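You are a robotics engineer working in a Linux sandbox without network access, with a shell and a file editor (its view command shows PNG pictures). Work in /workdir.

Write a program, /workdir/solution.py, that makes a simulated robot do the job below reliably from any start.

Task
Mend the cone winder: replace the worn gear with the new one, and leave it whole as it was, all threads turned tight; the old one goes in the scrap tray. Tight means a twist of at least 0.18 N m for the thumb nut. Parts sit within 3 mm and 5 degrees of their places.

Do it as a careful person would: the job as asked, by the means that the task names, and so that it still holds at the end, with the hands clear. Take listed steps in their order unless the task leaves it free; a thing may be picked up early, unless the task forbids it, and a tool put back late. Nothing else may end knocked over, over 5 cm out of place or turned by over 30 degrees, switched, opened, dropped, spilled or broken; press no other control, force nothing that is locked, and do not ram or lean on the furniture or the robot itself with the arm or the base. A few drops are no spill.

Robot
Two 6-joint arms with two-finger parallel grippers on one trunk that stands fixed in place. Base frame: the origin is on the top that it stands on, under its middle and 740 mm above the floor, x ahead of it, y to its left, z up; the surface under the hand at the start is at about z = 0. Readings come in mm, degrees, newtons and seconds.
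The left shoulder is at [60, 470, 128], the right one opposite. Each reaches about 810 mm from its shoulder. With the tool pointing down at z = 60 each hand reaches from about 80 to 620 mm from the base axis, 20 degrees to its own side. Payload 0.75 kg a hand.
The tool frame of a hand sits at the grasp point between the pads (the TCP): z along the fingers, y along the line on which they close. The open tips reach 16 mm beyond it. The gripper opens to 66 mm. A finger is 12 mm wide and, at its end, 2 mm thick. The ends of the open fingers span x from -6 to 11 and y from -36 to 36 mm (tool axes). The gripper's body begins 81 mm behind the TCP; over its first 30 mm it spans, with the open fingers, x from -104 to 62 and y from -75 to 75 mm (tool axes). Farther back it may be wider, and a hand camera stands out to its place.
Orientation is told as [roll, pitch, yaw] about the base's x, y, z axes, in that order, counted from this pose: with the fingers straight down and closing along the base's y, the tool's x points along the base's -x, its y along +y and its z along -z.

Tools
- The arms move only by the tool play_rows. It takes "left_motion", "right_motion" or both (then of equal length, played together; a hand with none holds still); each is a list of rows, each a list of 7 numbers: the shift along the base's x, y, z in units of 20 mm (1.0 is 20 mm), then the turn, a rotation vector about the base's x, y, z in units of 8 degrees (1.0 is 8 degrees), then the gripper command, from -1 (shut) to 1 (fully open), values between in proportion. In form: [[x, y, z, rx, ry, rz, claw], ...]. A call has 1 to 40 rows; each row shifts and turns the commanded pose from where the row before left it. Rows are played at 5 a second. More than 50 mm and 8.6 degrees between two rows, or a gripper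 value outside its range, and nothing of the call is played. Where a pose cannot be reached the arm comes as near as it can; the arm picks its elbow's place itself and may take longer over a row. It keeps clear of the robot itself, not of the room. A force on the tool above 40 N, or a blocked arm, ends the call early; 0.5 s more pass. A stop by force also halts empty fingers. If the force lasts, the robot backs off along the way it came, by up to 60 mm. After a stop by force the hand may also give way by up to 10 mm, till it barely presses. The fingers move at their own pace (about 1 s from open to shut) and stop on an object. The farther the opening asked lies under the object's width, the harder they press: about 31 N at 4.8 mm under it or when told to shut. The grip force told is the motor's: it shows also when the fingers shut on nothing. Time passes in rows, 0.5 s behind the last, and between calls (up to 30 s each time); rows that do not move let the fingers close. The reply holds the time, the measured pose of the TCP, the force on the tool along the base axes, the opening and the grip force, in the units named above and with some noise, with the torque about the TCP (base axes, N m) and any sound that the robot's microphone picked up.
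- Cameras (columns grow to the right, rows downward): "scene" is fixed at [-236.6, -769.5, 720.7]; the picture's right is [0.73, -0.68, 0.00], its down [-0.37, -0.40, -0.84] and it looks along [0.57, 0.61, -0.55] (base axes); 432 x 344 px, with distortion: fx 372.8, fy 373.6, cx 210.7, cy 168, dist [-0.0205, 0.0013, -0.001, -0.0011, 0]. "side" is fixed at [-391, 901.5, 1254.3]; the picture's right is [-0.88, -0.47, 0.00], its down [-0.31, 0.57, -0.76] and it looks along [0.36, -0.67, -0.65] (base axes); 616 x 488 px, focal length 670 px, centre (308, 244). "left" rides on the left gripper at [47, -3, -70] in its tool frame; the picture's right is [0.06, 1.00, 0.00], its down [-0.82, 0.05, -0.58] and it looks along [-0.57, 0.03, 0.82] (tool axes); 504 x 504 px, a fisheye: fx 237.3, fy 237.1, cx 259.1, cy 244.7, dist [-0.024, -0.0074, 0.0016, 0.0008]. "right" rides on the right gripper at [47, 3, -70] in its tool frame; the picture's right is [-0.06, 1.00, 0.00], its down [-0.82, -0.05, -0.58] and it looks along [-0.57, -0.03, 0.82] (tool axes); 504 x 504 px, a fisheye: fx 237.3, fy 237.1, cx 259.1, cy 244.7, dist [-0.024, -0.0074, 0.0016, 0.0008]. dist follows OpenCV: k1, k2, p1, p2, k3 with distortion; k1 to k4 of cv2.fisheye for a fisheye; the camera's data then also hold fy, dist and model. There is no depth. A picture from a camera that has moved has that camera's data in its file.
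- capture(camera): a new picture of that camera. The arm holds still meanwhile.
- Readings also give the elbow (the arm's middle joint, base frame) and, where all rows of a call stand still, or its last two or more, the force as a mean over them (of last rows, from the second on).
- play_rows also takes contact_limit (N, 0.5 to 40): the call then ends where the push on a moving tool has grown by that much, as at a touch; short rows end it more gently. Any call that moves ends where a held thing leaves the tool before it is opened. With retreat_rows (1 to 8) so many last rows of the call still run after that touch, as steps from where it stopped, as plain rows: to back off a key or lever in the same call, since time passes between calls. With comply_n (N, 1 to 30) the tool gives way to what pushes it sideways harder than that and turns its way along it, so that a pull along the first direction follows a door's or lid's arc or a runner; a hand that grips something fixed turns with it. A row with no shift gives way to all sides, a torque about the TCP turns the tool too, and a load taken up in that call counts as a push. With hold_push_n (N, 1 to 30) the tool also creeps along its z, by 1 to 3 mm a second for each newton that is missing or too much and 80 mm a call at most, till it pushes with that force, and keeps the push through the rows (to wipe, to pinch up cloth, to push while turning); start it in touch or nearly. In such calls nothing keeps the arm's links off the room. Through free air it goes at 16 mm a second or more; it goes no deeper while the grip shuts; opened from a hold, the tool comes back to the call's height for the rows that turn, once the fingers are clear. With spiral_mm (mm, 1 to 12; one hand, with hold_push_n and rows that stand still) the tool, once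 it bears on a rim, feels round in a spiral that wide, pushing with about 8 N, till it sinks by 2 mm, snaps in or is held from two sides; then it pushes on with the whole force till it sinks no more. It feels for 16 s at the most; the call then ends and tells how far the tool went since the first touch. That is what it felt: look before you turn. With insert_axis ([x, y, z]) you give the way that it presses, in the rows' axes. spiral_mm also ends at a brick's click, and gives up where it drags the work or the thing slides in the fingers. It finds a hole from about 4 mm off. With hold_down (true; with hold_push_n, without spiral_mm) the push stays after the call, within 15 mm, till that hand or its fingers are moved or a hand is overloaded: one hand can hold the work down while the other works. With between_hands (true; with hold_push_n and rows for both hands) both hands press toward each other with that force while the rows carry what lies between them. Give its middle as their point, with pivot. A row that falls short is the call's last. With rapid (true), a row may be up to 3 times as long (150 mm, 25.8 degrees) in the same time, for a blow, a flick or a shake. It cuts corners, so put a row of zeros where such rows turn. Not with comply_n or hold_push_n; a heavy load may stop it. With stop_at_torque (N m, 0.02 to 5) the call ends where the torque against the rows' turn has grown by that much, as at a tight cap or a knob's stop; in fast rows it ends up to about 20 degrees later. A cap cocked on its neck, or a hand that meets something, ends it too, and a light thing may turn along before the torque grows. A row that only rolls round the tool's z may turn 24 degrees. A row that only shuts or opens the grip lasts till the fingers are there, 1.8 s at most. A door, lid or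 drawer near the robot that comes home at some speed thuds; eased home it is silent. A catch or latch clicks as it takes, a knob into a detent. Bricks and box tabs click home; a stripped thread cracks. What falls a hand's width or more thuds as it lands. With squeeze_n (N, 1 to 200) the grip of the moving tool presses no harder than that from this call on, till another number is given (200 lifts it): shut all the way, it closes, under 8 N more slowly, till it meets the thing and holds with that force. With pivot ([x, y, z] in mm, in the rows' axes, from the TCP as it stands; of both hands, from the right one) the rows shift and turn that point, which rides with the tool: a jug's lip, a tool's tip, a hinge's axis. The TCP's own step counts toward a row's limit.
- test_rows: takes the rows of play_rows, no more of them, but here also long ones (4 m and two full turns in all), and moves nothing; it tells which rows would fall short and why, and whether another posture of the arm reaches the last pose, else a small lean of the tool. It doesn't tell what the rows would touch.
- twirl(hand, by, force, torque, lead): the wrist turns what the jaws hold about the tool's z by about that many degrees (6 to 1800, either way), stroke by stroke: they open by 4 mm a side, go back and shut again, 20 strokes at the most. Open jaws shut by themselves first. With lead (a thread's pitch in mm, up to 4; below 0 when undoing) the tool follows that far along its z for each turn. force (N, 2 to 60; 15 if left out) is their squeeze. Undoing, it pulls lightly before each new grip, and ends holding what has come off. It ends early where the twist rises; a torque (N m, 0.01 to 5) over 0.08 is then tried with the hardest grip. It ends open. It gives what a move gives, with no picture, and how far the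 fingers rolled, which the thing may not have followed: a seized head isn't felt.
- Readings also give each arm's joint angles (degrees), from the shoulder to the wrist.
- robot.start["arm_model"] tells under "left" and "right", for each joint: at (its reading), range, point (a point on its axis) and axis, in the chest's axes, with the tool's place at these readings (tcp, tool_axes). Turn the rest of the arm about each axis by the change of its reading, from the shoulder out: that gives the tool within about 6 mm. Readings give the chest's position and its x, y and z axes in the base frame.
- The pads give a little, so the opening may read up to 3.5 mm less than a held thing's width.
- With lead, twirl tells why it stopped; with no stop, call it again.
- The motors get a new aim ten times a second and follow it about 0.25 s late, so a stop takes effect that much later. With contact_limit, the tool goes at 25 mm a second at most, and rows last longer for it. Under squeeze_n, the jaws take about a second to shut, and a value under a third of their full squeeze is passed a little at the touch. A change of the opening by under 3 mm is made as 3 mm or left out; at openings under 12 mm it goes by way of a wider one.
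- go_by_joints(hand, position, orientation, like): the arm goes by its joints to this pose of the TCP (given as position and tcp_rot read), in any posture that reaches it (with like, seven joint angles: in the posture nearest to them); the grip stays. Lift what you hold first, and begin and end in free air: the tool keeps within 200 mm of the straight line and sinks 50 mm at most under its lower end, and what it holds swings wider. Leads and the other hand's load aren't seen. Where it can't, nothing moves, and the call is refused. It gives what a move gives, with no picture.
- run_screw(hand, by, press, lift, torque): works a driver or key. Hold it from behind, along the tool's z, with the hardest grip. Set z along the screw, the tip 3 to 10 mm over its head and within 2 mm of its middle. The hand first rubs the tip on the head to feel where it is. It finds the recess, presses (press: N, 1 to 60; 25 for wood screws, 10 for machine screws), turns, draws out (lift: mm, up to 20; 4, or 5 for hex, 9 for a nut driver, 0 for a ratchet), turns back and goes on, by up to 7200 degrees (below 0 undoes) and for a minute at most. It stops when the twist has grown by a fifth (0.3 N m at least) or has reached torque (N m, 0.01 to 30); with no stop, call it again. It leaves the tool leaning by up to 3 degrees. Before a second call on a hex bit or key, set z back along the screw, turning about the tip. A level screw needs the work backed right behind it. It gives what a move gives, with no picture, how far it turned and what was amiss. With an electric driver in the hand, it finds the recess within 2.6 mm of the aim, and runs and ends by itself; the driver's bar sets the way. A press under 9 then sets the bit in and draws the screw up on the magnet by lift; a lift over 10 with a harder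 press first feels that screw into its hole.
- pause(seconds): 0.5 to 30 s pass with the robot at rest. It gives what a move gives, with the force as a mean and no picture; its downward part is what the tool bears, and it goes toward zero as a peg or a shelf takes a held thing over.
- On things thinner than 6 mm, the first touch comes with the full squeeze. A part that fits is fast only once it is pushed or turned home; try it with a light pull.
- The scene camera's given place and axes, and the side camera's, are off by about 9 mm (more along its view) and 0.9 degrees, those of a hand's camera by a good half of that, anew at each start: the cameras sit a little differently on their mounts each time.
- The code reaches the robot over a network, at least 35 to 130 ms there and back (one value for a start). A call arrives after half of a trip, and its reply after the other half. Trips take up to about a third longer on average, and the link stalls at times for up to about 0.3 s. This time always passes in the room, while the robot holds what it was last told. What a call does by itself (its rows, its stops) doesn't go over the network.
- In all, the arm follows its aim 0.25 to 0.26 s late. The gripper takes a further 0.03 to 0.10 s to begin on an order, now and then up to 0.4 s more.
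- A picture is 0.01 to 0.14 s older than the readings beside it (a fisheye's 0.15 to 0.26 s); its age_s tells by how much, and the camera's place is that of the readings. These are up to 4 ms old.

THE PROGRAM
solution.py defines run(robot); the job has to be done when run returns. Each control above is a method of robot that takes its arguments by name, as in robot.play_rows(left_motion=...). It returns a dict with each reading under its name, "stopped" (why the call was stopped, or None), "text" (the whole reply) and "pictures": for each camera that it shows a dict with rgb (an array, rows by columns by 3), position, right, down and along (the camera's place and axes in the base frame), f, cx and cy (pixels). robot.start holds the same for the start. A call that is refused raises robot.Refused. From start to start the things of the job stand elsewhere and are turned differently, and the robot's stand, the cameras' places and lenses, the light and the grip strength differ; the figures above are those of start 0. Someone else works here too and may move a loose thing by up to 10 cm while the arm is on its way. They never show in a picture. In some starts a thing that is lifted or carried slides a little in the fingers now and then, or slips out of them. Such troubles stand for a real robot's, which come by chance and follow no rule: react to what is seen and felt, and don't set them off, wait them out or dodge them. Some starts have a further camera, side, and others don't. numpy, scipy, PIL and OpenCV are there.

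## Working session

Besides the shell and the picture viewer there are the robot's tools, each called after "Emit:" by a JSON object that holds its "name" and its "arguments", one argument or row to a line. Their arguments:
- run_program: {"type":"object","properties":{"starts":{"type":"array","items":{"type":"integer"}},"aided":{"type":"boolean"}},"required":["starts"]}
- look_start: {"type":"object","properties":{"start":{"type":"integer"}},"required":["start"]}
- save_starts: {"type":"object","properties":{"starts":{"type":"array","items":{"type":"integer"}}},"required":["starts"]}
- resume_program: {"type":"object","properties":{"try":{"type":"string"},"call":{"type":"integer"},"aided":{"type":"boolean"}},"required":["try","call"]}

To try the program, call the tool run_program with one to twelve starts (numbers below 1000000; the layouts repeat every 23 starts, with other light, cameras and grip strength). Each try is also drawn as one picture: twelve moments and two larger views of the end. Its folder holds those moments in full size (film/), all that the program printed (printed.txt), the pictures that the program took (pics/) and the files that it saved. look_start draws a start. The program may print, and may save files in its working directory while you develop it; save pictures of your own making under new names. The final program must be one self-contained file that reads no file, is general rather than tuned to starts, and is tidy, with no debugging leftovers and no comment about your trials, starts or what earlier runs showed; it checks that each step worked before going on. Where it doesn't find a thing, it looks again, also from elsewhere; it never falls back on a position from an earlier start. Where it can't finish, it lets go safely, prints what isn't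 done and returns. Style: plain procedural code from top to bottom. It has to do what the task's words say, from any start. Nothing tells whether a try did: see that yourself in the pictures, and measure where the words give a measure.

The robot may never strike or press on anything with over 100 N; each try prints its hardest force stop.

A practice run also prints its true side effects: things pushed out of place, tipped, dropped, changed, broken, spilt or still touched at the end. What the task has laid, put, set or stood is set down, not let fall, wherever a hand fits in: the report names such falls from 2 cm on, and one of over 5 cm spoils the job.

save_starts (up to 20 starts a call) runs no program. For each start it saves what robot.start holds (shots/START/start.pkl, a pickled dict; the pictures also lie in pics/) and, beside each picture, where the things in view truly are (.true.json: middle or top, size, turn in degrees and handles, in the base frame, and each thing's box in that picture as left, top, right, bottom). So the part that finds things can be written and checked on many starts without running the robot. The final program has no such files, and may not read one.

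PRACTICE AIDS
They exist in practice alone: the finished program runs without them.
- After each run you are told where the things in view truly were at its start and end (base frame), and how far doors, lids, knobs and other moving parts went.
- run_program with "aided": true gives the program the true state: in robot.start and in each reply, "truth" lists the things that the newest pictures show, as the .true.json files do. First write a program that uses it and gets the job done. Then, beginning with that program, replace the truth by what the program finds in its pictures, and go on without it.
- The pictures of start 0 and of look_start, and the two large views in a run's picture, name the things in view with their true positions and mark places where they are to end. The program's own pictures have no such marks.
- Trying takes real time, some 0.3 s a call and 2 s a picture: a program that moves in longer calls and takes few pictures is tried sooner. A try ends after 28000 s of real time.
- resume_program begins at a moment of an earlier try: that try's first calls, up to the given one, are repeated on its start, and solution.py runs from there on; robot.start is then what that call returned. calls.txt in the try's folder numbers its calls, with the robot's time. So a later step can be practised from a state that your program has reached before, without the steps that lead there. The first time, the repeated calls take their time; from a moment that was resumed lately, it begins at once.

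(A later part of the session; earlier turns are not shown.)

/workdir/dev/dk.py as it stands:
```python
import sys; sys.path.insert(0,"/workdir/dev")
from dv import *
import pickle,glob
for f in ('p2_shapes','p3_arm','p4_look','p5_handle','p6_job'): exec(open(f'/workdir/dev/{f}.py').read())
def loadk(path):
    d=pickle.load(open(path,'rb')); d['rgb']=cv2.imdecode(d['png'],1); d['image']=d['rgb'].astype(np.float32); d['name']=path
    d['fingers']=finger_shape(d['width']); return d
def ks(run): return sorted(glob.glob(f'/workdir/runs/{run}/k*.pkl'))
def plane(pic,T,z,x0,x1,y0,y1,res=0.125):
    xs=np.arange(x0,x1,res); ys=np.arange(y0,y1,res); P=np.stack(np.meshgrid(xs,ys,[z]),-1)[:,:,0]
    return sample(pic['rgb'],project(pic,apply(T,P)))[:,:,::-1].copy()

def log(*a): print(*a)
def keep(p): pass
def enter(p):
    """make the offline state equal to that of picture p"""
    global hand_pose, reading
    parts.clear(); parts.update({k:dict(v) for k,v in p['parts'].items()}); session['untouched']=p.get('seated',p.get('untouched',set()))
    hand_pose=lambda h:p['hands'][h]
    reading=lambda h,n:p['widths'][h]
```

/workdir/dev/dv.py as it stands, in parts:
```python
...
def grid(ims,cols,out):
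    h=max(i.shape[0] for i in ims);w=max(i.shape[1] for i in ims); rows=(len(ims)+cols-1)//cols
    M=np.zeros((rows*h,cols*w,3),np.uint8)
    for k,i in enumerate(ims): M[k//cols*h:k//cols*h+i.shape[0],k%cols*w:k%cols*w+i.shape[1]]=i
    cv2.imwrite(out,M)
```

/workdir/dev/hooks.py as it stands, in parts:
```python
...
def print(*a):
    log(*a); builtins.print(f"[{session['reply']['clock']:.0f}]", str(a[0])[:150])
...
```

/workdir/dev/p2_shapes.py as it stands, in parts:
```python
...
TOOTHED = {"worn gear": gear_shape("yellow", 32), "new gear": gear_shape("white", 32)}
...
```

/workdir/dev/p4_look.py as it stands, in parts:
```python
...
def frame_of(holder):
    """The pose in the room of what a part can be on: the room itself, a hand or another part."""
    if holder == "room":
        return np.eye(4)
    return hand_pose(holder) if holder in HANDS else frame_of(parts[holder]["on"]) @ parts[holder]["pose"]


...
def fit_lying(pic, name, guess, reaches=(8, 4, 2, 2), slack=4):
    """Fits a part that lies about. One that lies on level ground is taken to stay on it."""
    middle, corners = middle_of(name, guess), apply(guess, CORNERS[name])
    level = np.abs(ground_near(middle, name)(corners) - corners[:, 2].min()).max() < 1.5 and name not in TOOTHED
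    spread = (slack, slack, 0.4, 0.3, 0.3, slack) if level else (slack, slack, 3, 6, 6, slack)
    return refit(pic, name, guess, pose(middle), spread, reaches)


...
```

Emit:
{"name": "run_program", "arguments": {
  "starts": [502,503,504,509,511,512,513,514,516,517,518,520]
}}

```text
start 502: the program ran to its end; ended at 1152 s after 681 calls; force stops 0; side effects: none; picture: runs/051_start502/film.png
truly, at the start (base frame, mm): drive gear middle [255.0, 82.0, 58.0], turned -90.0 degrees; spindle gear middle [255.0, -40.0, 58.0], turned -90.0 degrees; new gear middle [169.0, -183.0, 20.0], turned 26.0 degrees; bridge plate middle [255.0, 30.0, 62.0], turned -90.0 degrees; thumb nut middle [255.0, 10.0, 75.0], turned -90.0 degrees; winding head middle [255.0, -40.0, 104.0], turned -90.0 degrees; winder crank middle [255.0, 99.0, 96.0], turned -90.0 degrees; worn gear middle [255.0, 10.0, 44.0], turned -84.0 degrees; scrap tray top [270.0, -340.0, 15.0], turned -90.0 degrees; cone winder base middle [255.0, 30.0, 44.0], turned -90.0 degrees; cone winder leaflet middle [585.0, -390.0, 133.0], turned -90.0 degrees; scrap tray middle [270.0, -340.0, 22.0], turned -90.0 degrees; cone winder project board middle [320.0, -70.0, 6.0], turned -90.0 degrees; paper tape roll middle [650.0, 220.0, 8.0], turned -90.0 degrees; blue t-shirt middle [422.0, 421.0, 34.0], its own corners (two of the hem, then the upper outer ends) [[422.0, 352.0, 2.0], [422.0, 409.0, 1.0], [516.0, 450.0, 1.0], [340.0, 362.0, 5.0]], the middle of its top edge [427.0, 512.0, 2.0], 21% lying open; thread spool middle [807.0, -282.0, 77.0], turned 143.0 degrees
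truly, at the end (base frame, mm): drive gear middle [255.0, 81.0, 58.0], turned -93.0 degrees; spindle gear middle [255.0, -41.0, 58.0], turned -93.0 degrees; new gear middle [255.0, 10.0, 44.0], turned -55.0 degrees; bridge plate middle [255.0, 29.0, 62.0], turned -90.0 degrees; thumb nut middle [255.0, 10.0, 75.0], turned 146.0 degrees; winding head middle [255.0, -41.0, 104.0], turned -94.0 degrees; winder crank middle [255.0, 98.0, 96.0], turned -90.0 degrees; worn gear middle [269.0, -338.0, 27.0], turned -160.0 degrees; scrap tray top [271.0, -342.0, 15.0], turned -90.0 degrees; scrap tray middle [271.0, -342.0, 22.0], turned -90.0 degrees; cone winder project board middle [320.0, -70.0, 6.0], turned -90.0 degrees; cone winder base middle [255.0, 30.0, 44.0], turned -90.0 degrees; blue t-shirt middle [422.0, 421.0, 34.0], its own corners (two of the hem, then the upper outer ends) [[422.0, 352.0, 2.0], [422.0, 409.0, 1.0], [516.0, 450.0, 1.0], [340.0, 362.0, 5.0]], the middle of its top edge [427.0, 512.0, 2.0], 21% lying open; cone winder leaflet middle [585.0, -390.0, 133.0], turned -90.0 degrees; ribbon reel middle [640.0, 315.0, 11.0], turned -20.0 degrees; paper tape roll middle [650.0, 220.0, 8.0], turned -90.0 degrees
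Mishap: the left arm was stopped (stopped in row 8 (left hand): the held thing left the tool; the commanded pose is now the measured one)
Mishap: the worn gear is not seen in the tray
The cone winder is mended, and the worn gear is in the scrap tray.

start 503: the program ran to its end; ended at 1328 s after 681 calls; force stops 0; side effects: none; picture: runs/051_start503/film.png
truly, at the start (base frame, mm): drive gear middle [255.0, 82.0, 58.0], turned -90.0 degrees; spindle gear middle [255.0, -40.0, 58.0], turned -90.0 degrees; new gear middle [158.0, -232.0, 18.0], turned -126.0 degrees; bridge plate middle [255.0, 30.0, 62.0], turned -90.0 degrees; thumb nut middle [255.0, 10.0, 75.0], turned -90.0 degrees; winding head middle [255.0, -40.0, 104.0], turned -90.0 degrees; winder crank middle [255.0, 99.0, 96.0], turned -90.0 degrees; worn gear middle [255.0, 10.0, 44.0], turned -84.0 degrees; scrap tray top [270.0, -340.0, 15.0], turned -90.0 degrees; cone winder base middle [255.0, 30.0, 44.0], turned -90.0 degrees; scrap tray middle [270.0, -340.0, 22.0], turned -90.0 degrees; cone winder project board middle [320.0, -70.0, 6.0], turned -90.0 degrees; cone winder leaflet middle [581.0, -376.0, 133.0], turned -91.0 degrees; blue t-shirt middle [422.0, 421.0, 34.0], its own corners (two of the hem, then the upper outer ends) [[422.0, 352.0, 2.0], [422.0, 409.0, 1.0], [516.0, 450.0, 1.0], [340.0, 362.0, 5.0]], the middle of its top edge [427.0, 512.0, 2.0], 21% lying open; paper tape roll middle [650.0, 220.0, 8.0], turned -90.0 degrees; ribbon reel middle [640.0, 315.0, 11.0], turned -20.0 degrees
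truly, at the end (base frame, mm): drive gear middle [254.0, 83.0, 58.0], turned -89.0 degrees; spindle gear middle [254.0, -39.0, 58.0], turned -91.0 degrees; new gear middle [254.0, 11.0, 44.0], turned 159.0 degrees; bridge plate middle [255.0, 31.0, 62.0], turned -90.0 degrees; thumb nut middle [254.0, 11.0, 75.0], turned 132.0 degrees; winding head middle [254.0, -39.0, 103.0], turned -91.0 degrees; winder crank middle [254.0, 100.0, 96.0], turned -90.0 degrees; worn gear middle [270.0, -338.0, 27.0], turned -86.0 degrees; scrap tray top [279.0, -339.0, 15.0], turned -91.0 degrees; scrap tray middle [279.0, -339.0, 22.0], turned -91.0 degrees; cone winder project board middle [320.0, -70.0, 6.0], turned -90.0 degrees; cone winder base middle [254.0, 31.0, 44.0], turned -90.0 degrees; blue t-shirt middle [422.0, 421.0, 34.0], its own corners (two of the hem, then the upper outer ends) [[422.0, 352.0, 2.0], [422.0, 409.0, 1.0], [516.0, 450.0, 1.0], [340.0, 362.0, 5.0]], the middle of its top edge [427.0, 512.0, 2.0], 21% lying open; cone winder leaflet middle [581.0, -376.0, 133.0], turned -91.0 degrees; ribbon reel middle [640.0, 315.0, 11.0], turned -20.0 degrees; paper tape roll middle [650.0, 220.0, 8.0], turned -90.0 degrees
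Looking from elsewhere, as the left hand has no clear way
Looking from elsewhere, as the left hand has no clear way
Looking from elsewhere, as the left hand has no clear way
Stopped, as the worn gear was not found. Not done: check the tray and take the hands away.

start 504: the program ran to its end; ended at 1208 s after 720 calls; force stops 0; side effects: none; picture: runs/051_start504/film.png
truly, at the start (base frame, mm): drive gear middle [255.0, 82.0, 58.0], turned -90.0 degrees; spindle gear middle [255.0, -40.0, 58.0], turned -90.0 degrees; new gear middle [207.0, -186.0, 23.0], turned -54.0 degrees; bridge plate middle [255.0, 30.0, 62.0], turned -90.0 degrees; thumb nut middle [255.0, 10.0, 75.0], turned -90.0 degrees; winding head middle [255.0, -40.0, 104.0], turned -90.0 degrees; winder crank middle [255.0, 99.0, 96.0], turned -90.0 degrees; worn gear middle [255.0, 10.0, 44.0], turned -84.0 degrees; scrap tray top [270.0, -340.0, 15.0], turned -90.0 degrees; cone winder base middle [255.0, 30.0, 44.0], turned -90.0 degrees; cone winder project board middle [320.0, -70.0, 6.0], turned -90.0 degrees; scrap tray middle [270.0, -340.0, 22.0], turned -90.0 degrees; cone winder leaflet middle [585.0, -390.0, 133.0], turned -90.0 degrees; paper tape roll middle [650.0, 220.0, 8.0], turned -90.0 degrees; blue t-shirt middle [422.0, 421.0, 34.0], its own corners (two of the hem, then the upper outer ends) [[422.0, 352.0, 2.0], [422.0, 409.0, 1.0], [516.0, 450.0, 1.0], [340.0, 362.0, 5.0]], the middle of its top edge [427.0, 512.0, 2.0], 21% lying open; ribbon reel middle [640.0, 315.0, 11.0], turned -20.0 degrees
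truly, at the end (base frame, mm): drive gear middle [253.0, 86.0, 58.0], turned -90.0 degrees; spindle gear middle [250.0, -37.0, 58.0], turned -89.0 degrees; new gear middle [251.0, 14.0, 44.0], turned -57.0 degrees; bridge plate middle [251.0, 34.0, 62.0], turned -91.0 degrees; thumb nut middle [251.0, 14.0, 75.0], turned -54.0 degrees; winding head middle [250.0, -37.0, 103.0], turned -92.0 degrees; winder crank middle [253.0, 103.0, 96.0], turned -92.0 degrees; worn gear middle [270.0, -338.0, 27.0], turned -86.0 degrees; scrap tray top [270.0, -339.0, 15.0], turned -90.0 degrees; scrap tray middle [270.0, -339.0, 22.0], turned -90.0 degrees; cone winder project board middle [320.0, -69.0, 6.0], turned -90.0 degrees; cone winder base middle [251.0, 34.0, 44.0], turned -91.0 degrees; blue t-shirt middle [422.0, 421.0, 34.0], its own corners (two of the hem, then the upper outer ends) [[422.0, 352.0, 2.0], [422.0, 409.0, 1.0], [516.0, 450.0, 1.0], [340.0, 362.0, 5.0]], the middle of its top edge [427.0, 512.0, 2.0], 21% lying open; cone winder leaflet middle [585.0, -390.0, 133.0], turned -90.0 degrees; ribbon reel middle [640.0, 315.0, 11.0], turned -20.0 degrees; paper tape roll middle [650.0, 220.0, 8.0], turned -90.0 degrees
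Mishap: the bridge does not go down
The cone winder is mended, and the worn gear is in the scrap tray.

start 509: the program ran to its end; ended at 1066 s after 598 calls; force stops 0; side effects: none; picture: runs/051_start509/film.png
truly, at the start (base frame, mm): drive gear middle [255.0, 82.0, 58.0], turned -90.0 degrees; spindle gear middle [255.0, -40.0, 58.0], turned -90.0 degrees; new gear middle [148.0, -176.0, 17.0], turned 3.0 degrees; bridge plate middle [255.0, 30.0, 62.0], turned -90.0 degrees; thumb nut middle [255.0, 10.0, 75.0], turned -90.0 degrees; winding head middle [255.0, -40.0, 104.0], turned -90.0 degrees; winder crank middle [255.0, 99.0, 96.0], turned -90.0 degrees; worn gear middle [255.0, 10.0, 44.0], turned -84.0 degrees; scrap tray top [270.0, -340.0, 15.0], turned -90.0 degrees; cone winder base middle [255.0, 30.0, 44.0], turned -90.0 degrees; scrap tray middle [270.0, -340.0, 22.0], turned -90.0 degrees; cone winder project board middle [320.0, -70.0, 6.0], turned -90.0 degrees; cone winder leaflet middle [585.0, -390.0, 133.0], turned -90.0 degrees; paper tape roll middle [650.0, 220.0, 8.0], turned -90.0 degrees; blue t-shirt middle [422.0, 421.0, 34.0], its own corners (two of the hem, then the upper outer ends) [[422.0, 352.0, 2.0], [422.0, 409.0, 1.0], [516.0, 450.0, 1.0], [340.0, 362.0, 5.0]], the middle of its top edge [427.0, 512.0, 2.0], 21% lying open; ribbon reel middle [640.0, 315.0, 11.0], turned -20.0 degrees
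truly, at the end (base frame, mm): drive gear middle [254.0, 83.0, 58.0], turned -93.0 degrees; spindle gear middle [252.0, -39.0, 58.0], turned -91.0 degrees; new gear middle [253.0, 12.0, 44.0], turned -73.0 degrees; bridge plate middle [253.0, 32.0, 62.0], turned -91.0 degrees; thumb nut middle [253.0, 11.0, 75.0], turned -48.0 degrees; winding head middle [252.0, -39.0, 103.0], turned -90.0 degrees; winder crank middle [254.0, 100.0, 96.0], turned -90.0 degrees; worn gear middle [269.0, -339.0, 27.0], turned -85.0 degrees; scrap tray top [270.0, -339.0, 15.0], turned -90.0 degrees; scrap tray middle [270.0, -339.0, 22.0], turned -90.0 degrees; cone winder project board middle [320.0, -70.0, 6.0], turned -90.0 degrees; cone winder base middle [253.0, 31.0, 44.0], turned -91.0 degrees; blue t-shirt middle [422.0, 421.0, 34.0], its own corners (two of the hem, then the upper outer ends) [[422.0, 352.0, 2.0], [422.0, 409.0, 1.0], [516.0, 450.0, 1.0], [340.0, 362.0, 5.0]], the middle of its top edge [427.0, 512.0, 2.0], 21% lying open; cone winder leaflet middle [585.0, -390.0, 133.0], turned -90.0 degrees; ribbon reel middle [640.0, 315.0, 11.0], turned -20.0 degrees; paper tape roll middle [650.0, 220.0, 8.0], turned -90.0 degrees
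The cone winder is mended, and the worn gear is in the scrap tray.

start 511: the program ran to its end; ended at 976 s after 578 calls; force stops 0; side effects: none; picture: runs/051_start511/film.png
truly, at the start (base frame, mm): drive gear middle [255.0, 82.0, 58.0], turned -90.0 degrees; spindle gear middle [255.0, -40.0, 58.0], turned -90.0 degrees; new gear middle [240.0, -200.0, 23.0], turned -90.0 degrees; bridge plate middle [255.0, 30.0, 62.0], turned -90.0 degrees; thumb nut middle [255.0, 10.0, 75.0], turned -90.0 degrees; winding head middle [255.0, -40.0, 104.0], turned -90.0 degrees; winder crank middle [255.0, 99.0, 96.0], turned -90.0 degrees; worn gear middle [255.0, 10.0, 44.0], turned -84.0 degrees; scrap tray top [270.0, -340.0, 15.0], turned -90.0 degrees; cone winder base middle [255.0, 30.0, 44.0], turned -90.0 degrees; cone winder project board middle [320.0, -70.0, 6.0], turned -90.0 degrees; scrap tray middle [270.0, -340.0, 22.0], turned -90.0 degrees; cone winder leaflet middle [577.0, -378.0, 133.0], turned -89.0 degrees; blue t-shirt middle [422.0, 421.0, 34.0], its own corners (two of the hem, then the upper outer ends) [[422.0, 352.0, 2.0], [422.0, 409.0, 1.0], [516.0, 450.0, 1.0], [340.0, 362.0, 5.0]], the middle of its top edge [427.0, 512.0, 2.0], 21% lying open; paper tape roll middle [650.0, 220.0, 8.0], turned -90.0 degrees; ribbon reel middle [640.0, 315.0, 11.0], turned -20.0 degrees
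truly, at the end (base frame, mm): drive gear middle [254.0, 83.0, 58.0], turned -93.0 degrees; spindle gear middle [253.0, -39.0, 58.0], turned -91.0 degrees; new gear middle [253.0, 11.0, 44.0], turned -91.0 degrees; bridge plate middle [253.0, 31.0, 62.0], turned -90.0 degrees; thumb nut middle [253.0, 11.0, 75.0], turned -49.0 degrees; winding head middle [253.0, -38.0, 103.0], turned -91.0 degrees; winder crank middle [254.0, 100.0, 96.0], turned -91.0 degrees; worn gear middle [271.0, -338.0, 27.0], turned -86.0 degrees; scrap tray top [270.0, -340.0, 15.0], turned -90.0 degrees; scrap tray middle [270.0, -340.0, 22.0], turned -90.0 degrees; cone winder project board middle [320.0, -70.0, 6.0], turned -90.0 degrees; cone winder base middle [253.0, 31.0, 44.0], turned -90.0 degrees; blue t-shirt middle [422.0, 421.0, 34.0], its own corners (two of the hem, then the upper outer ends) [[422.0, 352.0, 2.0], [422.0, 409.0, 1.0], [516.0, 450.0, 1.0], [340.0, 362.0, 5.0]], the middle of its top edge [427.0, 512.0, 2.0], 21% lying open; cone winder leaflet middle [577.0, -378.0, 133.0], turned -89.0 degrees; ribbon reel middle [640.0, 315.0, 11.0], turned -20.0 degrees; paper tape roll middle [650.0, 220.0, 8.0], turned -90.0 degrees
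The cone winder is mended, and the worn gear is in the scrap tray.

start 512: the program ran to its end; ended at 1032 s after 594 calls; force stops 0; side effects: none; picture: runs/051_start512/film.png
truly, at the start (base frame, mm): drive gear middle [255.0, 82.0, 58.0], turned -90.0 degrees; spindle gear middle [255.0, -40.0, 58.0], turned -90.0 degrees; new gear middle [174.0, -173.0, 22.0], turned -114.0 degrees; bridge plate middle [255.0, 30.0, 62.0], turned -90.0 degrees; thumb nut middle [255.0, 10.0, 75.0], turned -90.0 degrees; winding head middle [255.0, -40.0, 104.0], turned -90.0 degrees; winder crank middle [255.0, 99.0, 96.0], turned -90.0 degrees; worn gear middle [255.0, 10.0, 44.0], turned -84.0 degrees; scrap tray top [304.0, -251.0, 15.0], turned 172.0 degrees; scrap tray middle [304.0, -251.0, 22.0], turned 172.0 degrees; cone winder base middle [255.0, 30.0, 44.0], turned -90.0 degrees; cone winder project board middle [320.0, -70.0, 6.0], turned -90.0 degrees; cone winder leaflet middle [581.0, -390.0, 133.0], turned -92.0 degrees
truly, at the end (base frame, mm): drive gear middle [255.0, 83.0, 58.0], turned -91.0 degrees; spindle gear middle [254.0, -39.0, 58.0], turned -91.0 degrees; new gear middle [254.0, 11.0, 44.0], turned 170.0 degrees; bridge plate middle [255.0, 31.0, 62.0], turned -90.0 degrees; thumb nut middle [254.0, 11.0, 75.0], turned -42.0 degrees; winding head middle [254.0, -39.0, 103.0], turned -91.0 degrees; winder crank middle [255.0, 100.0, 96.0], turned -90.0 degrees; worn gear middle [303.0, -248.0, 27.0], turned -86.0 degrees; scrap tray top [304.0, -250.0, 15.0], turned 172.0 degrees; scrap tray middle [304.0, -250.0, 22.0], turned 172.0 degrees; cone winder project board middle [320.0, -69.0, 6.0], turned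 -90.0 degrees; cone winder base middle [254.0, 31.0, 44.0], turned -90.0 degrees; blue t-shirt middle [422.0, 421.0, 34.0], its own corners (two of the hem, then the upper outer ends) [[422.0, 352.0, 2.0], [422.0, 409.0, 1.0], [516.0, 450.0, 1.0], [340.0, 362.0, 5.0]], the middle of its top edge [427.0, 512.0, 2.0], 21% lying open; cone winder leaflet middle [581.0, -390.0, 133.0], turned -92.0 degrees; ribbon reel middle [640.0, 315.0, 11.0], turned -20.0 degrees; paper tape roll middle [650.0, 220.0, 8.0], turned -90.0 degrees
Mishap: the bridge does not go down
The cone winder is mended, and the worn gear is in the scrap tray.

start 513: the program ran to its end; ended at 1128 s after 633 calls; force stops 0; side effects: none; picture: runs/051_start513/film.png
truly, at the start (base frame, mm): drive gear middle [255.0, 82.0, 58.0], turned -90.0 degrees; spindle gear middle [255.0, -40.0, 58.0], turned -90.0 degrees; new gear middle [168.0, -217.0, 20.0], turned -3.0 degrees; bridge plate middle [255.0, 30.0, 62.0], turned -90.0 degrees; thumb nut middle [255.0, 10.0, 75.0], turned -90.0 degrees; winding head middle [255.0, -40.0, 104.0], turned -90.0 degrees; winder crank middle [255.0, 99.0, 96.0], turned -90.0 degrees; worn gear middle [255.0, 10.0, 44.0], turned -84.0 degrees; scrap tray top [304.0, -225.0, 15.0], turned -173.0 degrees; scrap tray middle [304.0, -225.0, 22.0], turned -173.0 degrees; cone winder base middle [255.0, 30.0, 44.0], turned -90.0 degrees; cone winder project board middle [320.0, -70.0, 6.0], turned -90.0 degrees; cone winder leaflet middle [578.0, -417.0, 133.0], turned -90.0 degrees; blue t-shirt middle [422.0, 421.0, 34.0], its own corners (two of the hem, then the upper outer ends) [[422.0, 352.0, 2.0], [422.0, 409.0, 1.0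], [516.0, 450.0, 1.0], [340.0, 362.0, 5.0]], the middle of its top edge [427.0, 512.0, 2.0], 21% lying open; paper tape roll middle [650.0, 220.0, 8.0], turned -90.0 degrees; ribbon reel middle [640.0, 315.0, 11.0], turned -20.0 degrees
truly, at the end (base frame, mm): drive gear middle [255.0, 81.0, 58.0], turned -90.0 degrees; spindle gear middle [255.0, -41.0, 58.0], turned -91.0 degrees; new gear middle [255.0, 9.0, 44.0], turned -76.0 degrees; bridge plate middle [255.0, 29.0, 62.0], turned -90.0 degrees; thumb nut middle [255.0, 9.0, 75.0], turned 142.0 degrees; winding head middle [255.0, -41.0, 103.0], turned -92.0 degrees; winder crank middle [255.0, 98.0, 96.0], turned -91.0 degrees; worn gear middle [302.0, -229.0, 27.0], turned -86.0 degrees; scrap tray top [304.0, -226.0, 15.0], turned -173.0 degrees; scrap tray middle [304.0, -226.0, 22.0], turned -173.0 degrees; cone winder project board middle [320.0, -71.0, 6.0], turned -90.0 degrees; cone winder base middle [255.0, 29.0, 44.0], turned -90.0 degrees; blue t-shirt middle [422.0, 421.0, 34.0], its own corners (two of the hem, then the upper outer ends) [[422.0, 352.0, 2.0], [422.0, 409.0, 1.0], [516.0, 450.0, 1.0], [340.0, 362.0, 5.0]], the middle of its top edge [427.0, 512.0, 2.0], 21% lying open; cone winder leaflet middle [578.0, -417.0, 133.0], turned -90.0 degrees; ribbon reel middle [640.0, 315.0, 11.0], turned -20.0 degrees; paper tape roll middle [650.0, 220.0, 8.0], turned -90.0 degrees
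Mishap: the left arm was stopped on its way (stopped in row 1 (left hand): the held thing left the tool; the commanded pose is now the measured one)
The cone winder is mended, and the worn gear is in the scrap tray.

start 514: the program ran to its end; ended at 1097 s after 641 calls; force stops 0; side effects: none; picture: runs/051_start514/film.png
truly, at the start (base frame, mm): drive gear middle [255.0, 82.0, 58.0], turned -90.0 degrees; spindle gear middle [255.0, -40.0, 58.0], turned -90.0 degrees; new gear middle [171.0, -212.0, 21.0], turned 118.0 degrees; bridge plate middle [255.0, 30.0, 62.0], turned -90.0 degrees; thumb nut middle [255.0, 10.0, 75.0], turned -90.0 degrees; winding head middle [255.0, -40.0, 104.0], turned -90.0 degrees; winder crank middle [255.0, 99.0, 96.0], turned -90.0 degrees; worn gear middle [255.0, 10.0, 44.0], turned -84.0 degrees; scrap tray top [270.0, -340.0, 15.0], turned -90.0 degrees; cone winder base middle [255.0, 30.0, 44.0], turned -90.0 degrees; cone winder project board middle [320.0, -70.0, 6.0], turned -90.0 degrees; scrap tray middle [270.0, -340.0, 22.0], turned -90.0 degrees; paper tape roll middle [650.0, 220.0, 8.0], turned -90.0 degrees; cone winder leaflet middle [589.0, -390.0, 133.0], turned -90.0 degrees; blue t-shirt middle [422.0, 421.0, 34.0], its own corners (two of the hem, then the upper outer ends) [[422.0, 352.0, 2.0], [422.0, 409.0, 1.0], [516.0, 450.0, 1.0], [340.0, 362.0, 5.0]], the middle of its top edge [427.0, 512.0, 2.0], 21% lying open; ribbon reel middle [640.0, 315.0, 11.0], turned -20.0 degrees
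truly, at the end (base frame, mm): drive gear middle [254.0, 83.0, 58.0], turned -90.0 degrees; spindle gear middle [254.0, -39.0, 58.0], turned -90.0 degrees; new gear middle [254.0, 11.0, 44.0], turned 43.0 degrees; bridge plate middle [254.0, 31.0, 62.0], turned -90.0 degrees; thumb nut middle [254.0, 11.0, 75.0], turned -54.0 degrees; winding head middle [254.0, -38.0, 103.0], turned -91.0 degrees; winder crank middle [254.0, 100.0, 96.0], turned -91.0 degrees; worn gear middle [266.0, -343.0, 27.0], turned -91.0 degrees; scrap tray top [270.0, -340.0, 15.0], turned -90.0 degrees; scrap tray middle [270.0, -340.0, 22.0], turned -90.0 degrees; cone winder project board middle [320.0, -70.0, 6.0], turned -90.0 degrees; cone winder base middle [254.0, 31.0, 44.0], turned -90.0 degrees; blue t-shirt middle [422.0, 421.0, 34.0], its own corners (two of the hem, then the upper outer ends) [[422.0, 352.0, 2.0], [422.0, 409.0, 1.0], [516.0, 450.0, 1.0], [340.0, 362.0, 5.0]], the middle of its top edge [427.0, 512.0, 2.0], 21% lying open; cone winder leaflet middle [589.0, -390.0, 133.0], turned -90.0 degrees; ribbon reel middle [640.0, 315.0, 11.0], turned -20.0 degrees; paper tape roll middle [650.0, 220.0, 8.0], turned -90.0 degrees
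Mishap: the left arm was stopped on its way (stopped in row 7 (left hand): the held thing left the tool; the commanded pose is now the measured one)
The cone winder is mended, and the worn gear is in the scrap tray.

start 516: the program ran to its end; ended at 1304 s after 725 calls; force stops 0; side effects: none; picture: runs/051_start516/film.png
truly, at the start (base frame, mm): drive gear middle [255.0, 82.0, 58.0], turned -90.0 degrees; spindle gear middle [255.0, -40.0, 58.0], turned -90.0 degrees; new gear middle [145.0, -168.0, 12.0], turned -125.0 degrees; bridge plate middle [255.0, 30.0, 62.0], turned -90.0 degrees; thumb nut middle [255.0, 10.0, 75.0], turned -90.0 degrees; winding head middle [255.0, -40.0, 104.0], turned -90.0 degrees; winder crank middle [255.0, 99.0, 96.0], turned -90.0 degrees; worn gear middle [255.0, 10.0, 44.0], turned -84.0 degrees; scrap tray top [270.0, -340.0, 15.0], turned -90.0 degrees; cone winder base middle [255.0, 30.0, 44.0], turned -90.0 degrees; cone winder project board middle [320.0, -70.0, 6.0], turned -90.0 degrees; scrap tray middle [270.0, -340.0, 22.0], turned -90.0 degrees; blue t-shirt middle [422.0, 421.0, 34.0], its own corners (two of the hem, then the upper outer ends) [[422.0, 352.0, 2.0], [422.0, 409.0, 1.0], [516.0, 450.0, 1.0], [340.0, 362.0, 5.0]], the middle of its top edge [427.0, 512.0, 2.0], 21% lying open; cone winder leaflet middle [585.0, -390.0, 133.0], turned -90.0 degrees; paper tape roll middle [650.0, 220.0, 8.0], turned -90.0 degrees; ribbon reel middle [640.0, 315.0, 11.0], turned -20.0 degrees
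truly, at the end (base frame, mm): drive gear middle [254.0, 83.0, 58.0], turned -91.0 degrees; spindle gear middle [253.0, -39.0, 58.0], turned -92.0 degrees; new gear middle [254.0, 12.0, 44.0], turned -126.0 degrees; bridge plate middle [254.0, 31.0, 62.0], turned -90.0 degrees; thumb nut middle [254.0, 11.0, 75.0], turned 103.0 degrees; winding head middle [254.0, -39.0, 103.0], turned -94.0 degrees; winder crank middle [254.0, 100.0, 96.0], turned -90.0 degrees; worn gear middle [270.0, -338.0, 27.0], turned -86.0 degrees; scrap tray top [270.0, -340.0, 15.0], turned -90.0 degrees; scrap tray middle [270.0, -340.0, 22.0], turned -90.0 degrees; cone winder project board middle [320.0, -70.0, 6.0], turned -90.0 degrees; cone winder base middle [254.0, 31.0, 44.0], turned -90.0 degrees; blue t-shirt middle [422.0, 421.0, 34.0], its own corners (two of the hem, then the upper outer ends) [[422.0, 352.0, 2.0], [422.0, 409.0, 1.0], [516.0, 450.0, 1.0], [340.0, 362.0, 5.0]], the middle of its top edge [427.0, 512.0, 2.0], 21% lying open; cone winder leaflet middle [585.0, -390.0, 133.0], turned -90.0 degrees; ribbon reel middle [640.0, 315.0, 11.0], turned -20.0 degrees; paper tape roll middle [650.0, 220.0, 8.0], turned -90.0 degrees
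Mishap: the bridge does not go down
Mishap: the left arm was stopped on its way (stopped in row 6 (left hand): the held thing left the tool; the commanded pose is now the measured one)
Mishap: the left arm was stopped on its way (stopped in row 8 (left hand): the held thing left the tool; the commanded pose is now the measured one)
Mishap: the nut has turned in the fingers
The cone winder is mended, and the worn gear is in the scrap tray.

start 517: the program ran to its end; ended at 1034 s after 584 calls; force stops 0; side effects: none; picture: runs/051_start517/film.png
truly, at the start (base frame, mm): drive gear middle [255.0, 82.0, 58.0], turned -90.0 degrees; spindle gear middle [255.0, -40.0, 58.0], turned -90.0 degrees; new gear middle [155.0, -245.0, 18.0], turned -80.0 degrees; bridge plate middle [255.0, 30.0, 62.0], turned -90.0 degrees; thumb nut middle [255.0, 10.0, 75.0], turned -90.0 degrees; winding head middle [255.0, -40.0, 104.0], turned -90.0 degrees; winder crank middle [255.0, 99.0, 96.0], turned -90.0 degrees; worn gear middle [255.0, 10.0, 44.0], turned -84.0 degrees; scrap tray top [270.0, -340.0, 15.0], turned -90.0 degrees; cone winder base middle [255.0, 30.0, 44.0], turned -90.0 degrees; cone winder project board middle [320.0, -70.0, 6.0], turned -90.0 degrees; scrap tray middle [270.0, -340.0, 22.0], turned -90.0 degrees; cone winder leaflet middle [577.0, -378.0, 133.0], turned -89.0 degrees; paper tape roll middle [650.0, 220.0, 8.0], turned -90.0 degrees; blue t-shirt middle [422.0, 421.0, 34.0], its own corners (two of the hem, then the upper outer ends) [[422.0, 352.0, 2.0], [422.0, 409.0, 1.0], [516.0, 450.0, 1.0], [340.0, 362.0, 5.0]], the middle of its top edge [427.0, 512.0, 2.0], 21% lying open; ribbon reel middle [640.0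, 315.0, 11.0], turned -20.0 degrees
truly, at the end (base frame, mm): drive gear middle [255.0, 82.0, 58.0], turned -91.0 degrees; spindle gear middle [255.0, -40.0, 58.0], turned -90.0 degrees; new gear middle [255.0, 11.0, 44.0], turned -154.0 degrees; bridge plate middle [255.0, 30.0, 62.0], turned -90.0 degrees; thumb nut middle [255.0, 10.0, 75.0], turned -67.0 degrees; winding head middle [255.0, -39.0, 103.0], turned -92.0 degrees; winder crank middle [255.0, 99.0, 96.0], turned -90.0 degrees; worn gear middle [271.0, -338.0, 27.0], turned -86.0 degrees; scrap tray top [270.0, -340.0, 15.0], turned -90.0 degrees; scrap tray middle [270.0, -340.0, 22.0], turned -90.0 degrees; cone winder project board middle [320.0, -70.0, 6.0], turned -90.0 degrees; cone winder base middle [255.0, 30.0, 44.0], turned -90.0 degrees; blue t-shirt middle [422.0, 421.0, 34.0], its own corners (two of the hem, then the upper outer ends) [[422.0, 352.0, 2.0], [422.0, 409.0, 1.0], [516.0, 450.0, 1.0], [340.0, 362.0, 5.0]], the middle of its top edge [427.0, 512.0, 2.0], 21% lying open; cone winder leaflet middle [577.0, -378.0, 133.0], turned -89.0 degrees; ribbon reel middle [640.0, 315.0, 11.0], turned -20.0 degrees; paper tape roll middle [650.0, 220.0, 8.0], turned -90.0 degrees
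The cone winder is mended, and the worn gear is in the scrap tray.

start 518: the program ran to its end; ended at 986 s after 575 calls; force stops 0; side effects: none; picture: runs/051_start518/film.png
truly, at the start (base frame, mm): drive gear middle [255.0, 82.0, 58.0], turned -90.0 degrees; spindle gear middle [255.0, -40.0, 58.0], turned -90.0 degrees; new gear middle [210.0, -172.0, 23.0], turned -22.0 degrees; bridge plate middle [255.0, 30.0, 62.0], turned -90.0 degrees; thumb nut middle [255.0, 10.0, 75.0], turned -90.0 degrees; winding head middle [255.0, -40.0, 104.0], turned -90.0 degrees; winder crank middle [255.0, 99.0, 96.0], turned -90.0 degrees; worn gear middle [255.0, 10.0, 44.0], turned -84.0 degrees; scrap tray top [270.0, -340.0, 15.0], turned -90.0 degrees; cone winder base middle [255.0, 30.0, 44.0], turned -90.0 degrees; cone winder project board middle [320.0, -70.0, 6.0], turned -90.0 degrees; scrap tray middle [270.0, -340.0, 22.0], turned -90.0 degrees; cone winder leaflet middle [575.0, -397.0, 133.0], turned -89.0 degrees; paper tape roll middle [650.0, 220.0, 8.0], turned -90.0 degrees; blue t-shirt middle [422.0, 421.0, 34.0], its own corners (two of the hem, then the upper outer ends) [[422.0, 352.0, 2.0], [422.0, 409.0, 1.0], [516.0, 450.0, 1.0], [340.0, 362.0, 5.0]], the middle of its top edge [427.0, 512.0, 2.0], 21% lying open; ribbon reel middle [640.0, 315.0, 11.0], turned -20.0 degrees
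truly, at the end (base frame, mm): drive gear middle [252.0, 84.0, 58.0], turned -92.0 degrees; spindle gear middle [249.0, -37.0, 58.0], turned -92.0 degrees; new gear middle [250.0, 12.0, 44.0], turned -22.0 degrees; bridge plate middle [251.0, 32.0, 62.0], turned -92.0 degrees; thumb nut middle [250.0, 12.0, 75.0], turned -48.0 degrees; winding head middle [249.0, -37.0, 103.0], turned -90.0 degrees; winder crank middle [253.0, 101.0, 96.0], turned -92.0 degrees; worn gear middle [268.0, -339.0, 27.0], turned -88.0 degrees; scrap tray top [270.0, -340.0, 15.0], turned -90.0 degrees; scrap tray middle [270.0, -340.0, 22.0], turned -90.0 degrees; cone winder project board middle [320.0, -70.0, 6.0], turned -90.0 degrees; cone winder base middle [251.0, 32.0, 44.0], turned -92.0 degrees; blue t-shirt middle [422.0, 421.0, 34.0], its own corners (two of the hem, then the upper outer ends) [[422.0, 352.0, 2.0], [422.0, 409.0, 1.0], [516.0, 450.0, 1.0], [340.0, 362.0, 5.0]], the middle of its top edge [427.0, 512.0, 2.0], 21% lying open; cone winder leaflet middle [575.0, -397.0, 133.0], turned -89.0 degrees; ribbon reel middle [640.0, 315.0, 11.0], turned -20.0 degrees; paper tape roll middle [650.0, 220.0, 8.0], turned -90.0 degrees
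The cone winder is mended, and the worn gear is in the scrap tray.

start 520: the program ran to its end; ended at 1076 s after 609 calls; force stops 0; side effects: none; picture: runs/051_start520/film.png
truly, at the start (base frame, mm): drive gear middle [255.0, 82.0, 58.0], turned -90.0 degrees; spindle gear middle [255.0, -40.0, 58.0], turned -90.0 degrees; new gear middle [175.0, -182.0, 22.0], turned 102.0 degrees; bridge plate middle [255.0, 30.0, 62.0], turned -90.0 degrees; thumb nut middle [255.0, 10.0, 75.0], turned -90.0 degrees; winding head middle [255.0, -40.0, 104.0], turned -90.0 degrees; winder crank middle [255.0, 99.0, 96.0], turned -90.0 degrees; worn gear middle [255.0, 10.0, 44.0], turned -84.0 degrees; scrap tray top [270.0, -340.0, 15.0], turned -90.0 degrees; cone winder base middle [255.0, 30.0, 44.0], turned -90.0 degrees; cone winder project board middle [320.0, -70.0, 6.0], turned -90.0 degrees; scrap tray middle [270.0, -340.0, 22.0], turned -90.0 degrees; cone winder leaflet middle [585.0, -379.0, 133.0], turned -89.0 degrees; paper tape roll middle [650.0, 220.0, 8.0], turned -90.0 degrees; blue t-shirt middle [422.0, 421.0, 34.0], its own corners (two of the hem, then the upper outer ends) [[422.0, 352.0, 2.0], [422.0, 409.0, 1.0], [516.0, 450.0, 1.0], [340.0, 362.0, 5.0]], the middle of its top edge [427.0, 512.0, 2.0], 21% lying open; ribbon reel middle [640.0, 315.0, 11.0], turned -20.0 degrees
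truly, at the end (base frame, mm): drive gear middle [253.0, 84.0, 58.0], turned -92.0 degrees; spindle gear middle [252.0, -38.0, 58.0], turned -90.0 degrees; new gear middle [253.0, 12.0, 44.0], turned 29.0 degrees; bridge plate middle [253.0, 32.0, 62.0], turned -91.0 degrees; thumb nut middle [253.0, 12.0, 75.0], turned 133.0 degrees; winding head middle [252.0, -38.0, 103.0], turned -90.0 degrees; winder crank middle [254.0, 101.0, 96.0], turned -91.0 degrees; worn gear middle [270.0, -338.0, 27.0], turned -86.0 degrees; scrap tray top [270.0, -339.0, 15.0], turned -90.0 degrees; scrap tray middle [270.0, -339.0, 22.0], turned -90.0 degrees; cone winder project board middle [320.0, -69.0, 6.0], turned -90.0 degrees; cone winder base middle [253.0, 32.0, 44.0], turned -91.0 degrees; blue t-shirt middle [422.0, 421.0, 34.0], its own corners (two of the hem, then the upper outer ends) [[422.0, 352.0, 2.0], [422.0, 409.0, 1.0], [516.0, 450.0, 1.0], [340.0, 362.0, 5.0]], the middle of its top edge [427.0, 512.0, 2.0], 21% lying open; cone winder leaflet middle [585.0, -379.0, 133.0], turned -89.0 degrees; ribbon reel middle [640.0, 315.0, 11.0], turned -20.0 degrees; paper tape roll middle [650.0, 220.0, 8.0], turned -90.0 degrees
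The cone winder is mended, and the worn gear is in the scrap tray.
```

```bash
cd /workdir; cp solution.py dev/old/final_051.py; ls runs/051_start503/pics | wc -l; ls runs/051_start503/pics | tail -60 | grep png | tr '\n' ' '; head -5 runs/051_start503/calls.txt; grep -n capture runs/051_start503/calls.txt | awk '{printf "%d:%s:%s ", NR,$2,$4}'; cat dev/mont.py
```

```text
284
658_right.png 660_right.png 663_right.png 665_right.png 668_right.png 670_right.png 672_right.png 674_right.png 676_right.png 678_right.png 680_right.png 683_right.png 685_right.png 688_right.png 690_right.png 692_right.png 694_right.png 697_right.png 699_right.png 701_right.png 703_right.png 705_right.png 708_right.png 713_left.png 716_left.png 719_left.png 724_left.png 726_left.png 728_left.png 730_left.png 1 5.4 s play_rows
2 6.7 s go_by_joints
3 9.3 s play_rows
4 9.8 s capture
5 12.5 s play_rows
1:9.8:capture 2:12.9:capture 3:16.0:capture 4:23.0:capture 5:26.5:capture 6:30.4:capture 7:38.8:capture 8:45.1:capture 9:60.5:capture 10:63.6:capture 11:66.7:capture 12:74.2:capture 13:80.3:capture 14:88.0:capture 15:92.0:capture 16:101.5:capture 17:105.0:capture 18:108.2:capture 19:112.0:capture 20:119.1:capture 21:131.7:capture 22:134.0:capture 23:146.9:capture 24:160.1:capture 25:171.6:capture 26:185.1:capture 27:187.2:capture 28:196.6:capture 29:221.7:capture 30:237.4:capture 31:260.3:capture 32:280.4:capture 33:300.1:capture 34:320.6:capture 35:346.8:capture 36:376.6:capture 37:406.1:capture 38:427.0:capture 39:429.2:capture 40:439.4:capture 41:443.7:capture 42:454.4:capture 43:456.4:capture 44:470.2:capture 45:476.5:capture 46:479.3:capture 47:482.7:capture 48:490.4:capture 49:495.0:capture 50:501.8:capture 51:504.0:capture 52:517.1:capture 53:523.0:capture 54:526.1:capture 55:539.3:capture 56:541.6:capture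 57:551.1:capture 58:553.5:capture 59:566.5:capture 60:571.9:capture 61:587.5:capture 62:589.6:capture 63:596.0:capture 64:613.2:capture 65:616.8:capture 66:650.6:capture 67:679.1:capture 68:708.1:capture 69:737.0:capture 70:766.0:capture 71:794.9:capture 72:818.0:capture 73:830.3:capture 74:843.6:capture 75:847.5:capture 76:849.5:capture 77:862.8:capture 78:866.6:capture 79:871.8:capture 80:897.5:capture 81:907.9:capture 82:915.1:capture 83:917.4:capture 84:924.6:capture 85:931.5:capture 86:935.2:capture 87:950.5:capture 88:964.4:capture 89:967.5:capture 90:972.8:capture 91:978.0:capture 92:987.4:capture 93:991.6:capture 94:995.1:capture 95:998.3:capture 96:1003.7:capture 97:1009.5:capture 98:1018.9:capture 99:1025.9:capture 100:1031.7:capture 101:1036.5:capture 102:1042.2:capture 103:1046.2:capture 104:1050.8:capture 105:1057.5:capture 106:1067.7:capture 107:1081.2:capture 108:1085.3:capture 109:1090.7:capture 110:1095.3:capture 111:1101.7:capture 112:1108.4:capture 113:1114.8:capture 114:1117.6:capture 115:1122.8:capture 116:1128.5:capture 117:1137.5:capture 118:1141.3:capture 119:1146.1:capture 120:1151.2:capture 121:1155.7:capture 122:1160.0:capture 123:1164.3:capture 124:1171.5:capture 125:1181.3:capture 126:1195.2:capture 127:1199.3:capture 128:1204.7:capture 129:1209.0:capture 130:1215.0:capture 131:1221.3:capture 132:1243.4:capture 133:1267.0:capture 134:1283.9:capture 135:1300.2:capture 136:1305.0:capture 137:1309.5:capture 138:1316.1:capture import sys,cv2,numpy as np
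def mont(files,out,cols,scale=1.0,crop=None,label=True):
    ims=[]
    for f in files:
        im=cv2.imread(f) if isinstance(f,str) else f
        if crop: im=im[crop[1]:crop[3],crop[0]:crop[2]]
        im=cv2.resize(im,None,fx=scale,fy=scale,interpolation=cv2.INTER_CUBIC if scale>1 else cv2.INTER_AREA)
        if label and isinstance(f,str): cv2.putText(im,'/'.join(f.split('/')[-3:]).replace('pics/',''),(3,14),0,0.45,(0,255,255),1)
        ims.append(im)
    h=max(i.shape[0] for i in ims);w=max(i.shape[1] for i in ims)
    rows=(len(ims)+cols-1)//cols
    M=np.zeros((rows*h,cols*w,3),np.uint8)
    for k,i in enumerate(ims): M[k//cols*h:k//cols*h+i.shape[0],k%cols*w:k%cols*w+i.shape[1]]=i
    cv2.imwrite(out,M)
if __name__=='__main__':
    out=sys.argv[1];cols=int(sys.argv[2]);sc=float(sys.argv[3]);a=sys.argv[4:]
    crop=None
    if ',' in a[0]: crop=[int(x) for x in a[0].split(',')];a=a[1:]
    mont(a,out,cols,sc,crop)
```

```bash
cd /workdir; f=($(ls runs/051_start503/pics/*.png | grep -v 000_)); echo ${#f[@]}; python3 dev/mont.py v/a1.png 4 1.4 110,60,410,360 ${f[44]} ${f[45]} ${f[46]} ${f[47]} ${f[87]} ${f[88]} ${f[89]} ${f[90]}; echo ${f[46]} ${f[47]} ${f[87]} ${f[88]} ${f[89]}; grep -A14 " 479.3 " runs/051_start503/calls.txt | tr '\n' ';'
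```

```text
138
runs/051_start503/pics/284_right.png runs/051_start503/pics/291_right.png runs/051_start503/pics/611_right.png runs/051_start503/pics/613_right.png runs/051_start503/pics/615_right.png
243 479.3 s capture;244 482.7 s capture;245 484.2 s play_rows;246 485.4 s play_rows;247 486.6 s play_rows;248 487.3 s play_rows;249 488.3 s play_rows;250 489.9 s play_rows;251 490.4 s capture;252 491.7 s play_rows;253 494.5 s play_rows;254 495.0 s capture;255 496.5 s play_rows;256 501.3 s play_rows;257 501.8 s capture;
```

View /workdir/v/a1.png

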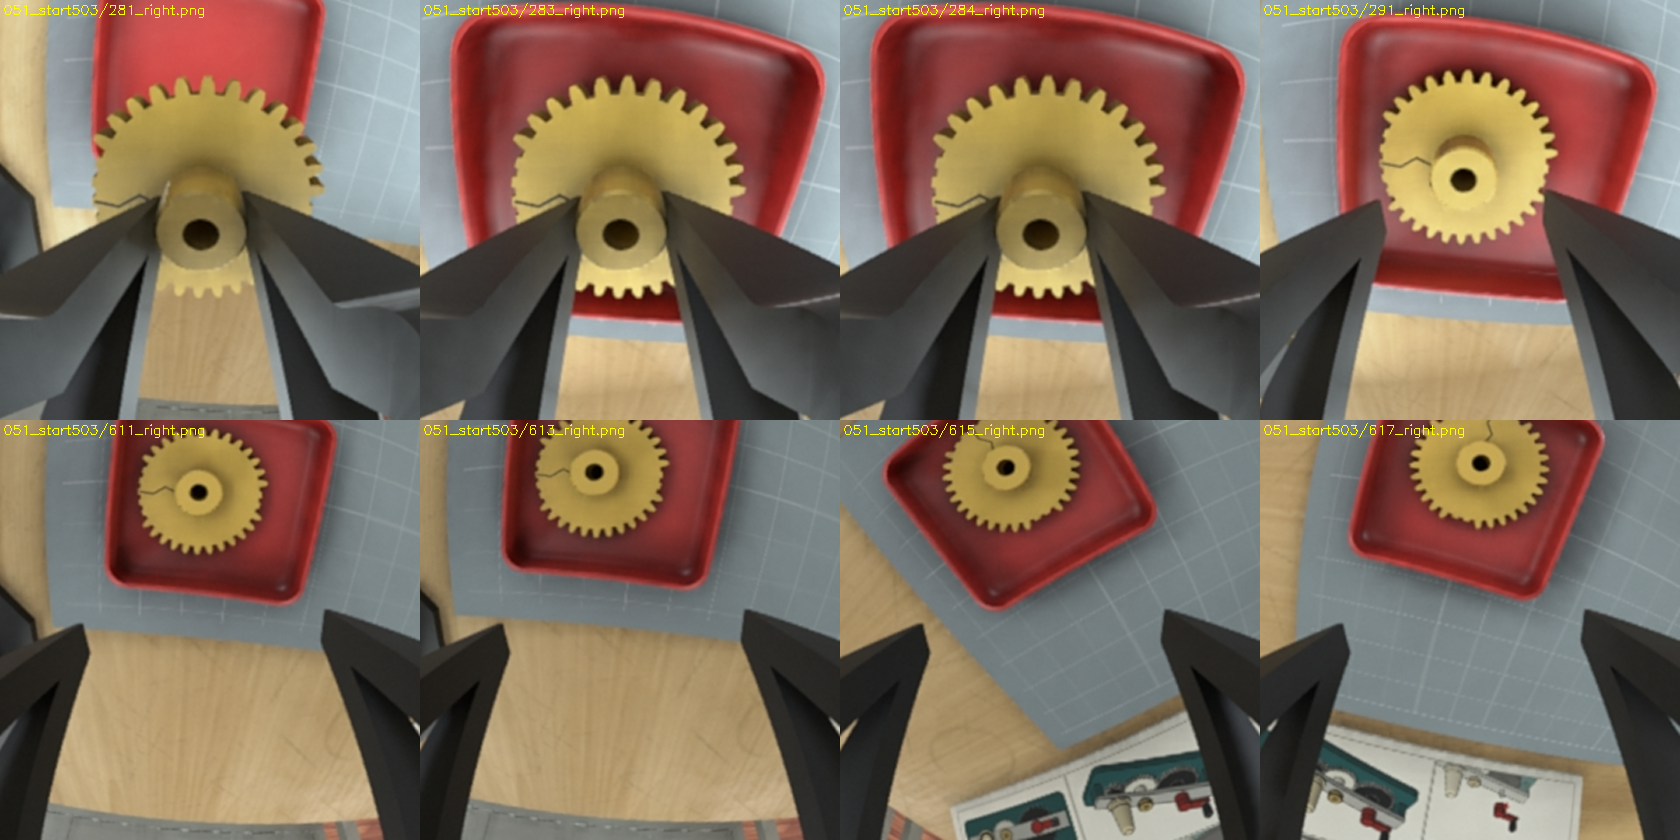

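```bash
cd /workdir; for r in runs/050_* runs/048_*; do grep -h "confirm worn\|confirm tray" $r/log.txt | tail -3 | awk '{printf "%s %s %s %s %s | ", $1,$3,$4,$5,$6}'; echo; done; cat > /tmp/g1.py <<'E'
exec(open('/workdir/dev/dk.py').read())
ims=[]
for r in ('050_start324','050_start202','050_start400'):
    p=loadk(ks(r)[-1]); enter(p)
    c,s,T=fit_lying(p,'worn gear',frame_of('worn gear')); print(c,s,T[:3,3])
    im=plane(p,p['room']@T,8,-38,38,-38,38,0.125)
    for so in TOOTHED['worn gear'][3:-1]:
        cv2.polylines(im,[((so['corners'][:4,:2]+38)*8).astype(np.int32)],True,(255,255,0),1)
    ims.append(im)
grid(ims,3,'v/a1.png')
E
python3 /tmp/g1.py
```

```text
[514] worn gear 153 0.56 | [1001] tray 148 0.94 [ | [1003] worn gear 199 0.64 | 
[523] worn gear 148 0.57 | [1048] tray 154 0.97 [ | [1051] worn gear 194 0.63 | 
[510] worn gear 166 0.61 | [1002] tray 114 0.72 [ | [1004] worn gear 197 0.64 | 
[556] worn gear 156 0.57 | [1066] tray 154 0.97 [ | [1068] worn gear 191 0.61 | 
[548] worn gear 149 0.55 | [1046] tray 144 0.9 [ | [1049] worn gear 212 0.68 | 
[505] worn gear 177 0.63 | [1052] tray 146 0.94 [ | [1054] worn gear 206 0.71 | 
[527] worn gear 162 0.59 | [1006] tray 145 0.92 [ | [1008] worn gear 211 0.66 | 
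[531] worn gear 172 0.61 | [1017] tray 156 1.0 [ | [1020] worn gear 186 0.61 | 
[468] worn gear 171 0.58 | [978] tray 154 0.98 [ | [980] worn gear 189 0.69 | 
[489] worn gear 146 0.53 | [998] tray 150 0.95 [ | [1001] worn gear 181 0.58 | 
[465] worn gear 182 0.61 | [921] tray 154 0.99 [ | [923] worn gear 200 0.78 | 
[480] worn gear 175 0.62 | [1017] tray 146 0.92 [ | [1020] worn gear 206 0.67 | 
[468] worn gear 162 0.59 | [1002] tray 141 0.9 [ | [1004] worn gear 215 0.68 | 
[477] worn gear 150 0.55 | [959] tray 142 0.9 [ | [961] worn gear 191 0.62 | 
[472] worn gear 165 0.61 | [1017] tray 150 0.95 [ | [1019] worn gear 216 0.69 | 
[482] worn gear 150 0.55 | [1044] tray 151 0.97 [ | [1047] worn gear 180 0.59 | 
[482] worn gear 171 0.59 | [1004] tray 149 0.96 [ | [1006] worn gear 157 0.61 | 
[81] tray 153 0.98 [ | 
[502] worn gear 152 0.56 | [1013] tray 119 0.76 [ | [1015] worn gear 198 0.65 | 
[474] worn gear 181 0.6 | [954] tray 153 0.98 [ | [956] worn gear 179 0.69 | 
206 0.7079037800687286 [  14.35 -349.67   15.3 ]
199 0.6419354838709678 [  15.36 -349.93   15.25]
211 0.6635220125786163 [  14.3  -350.2    15.13]
```

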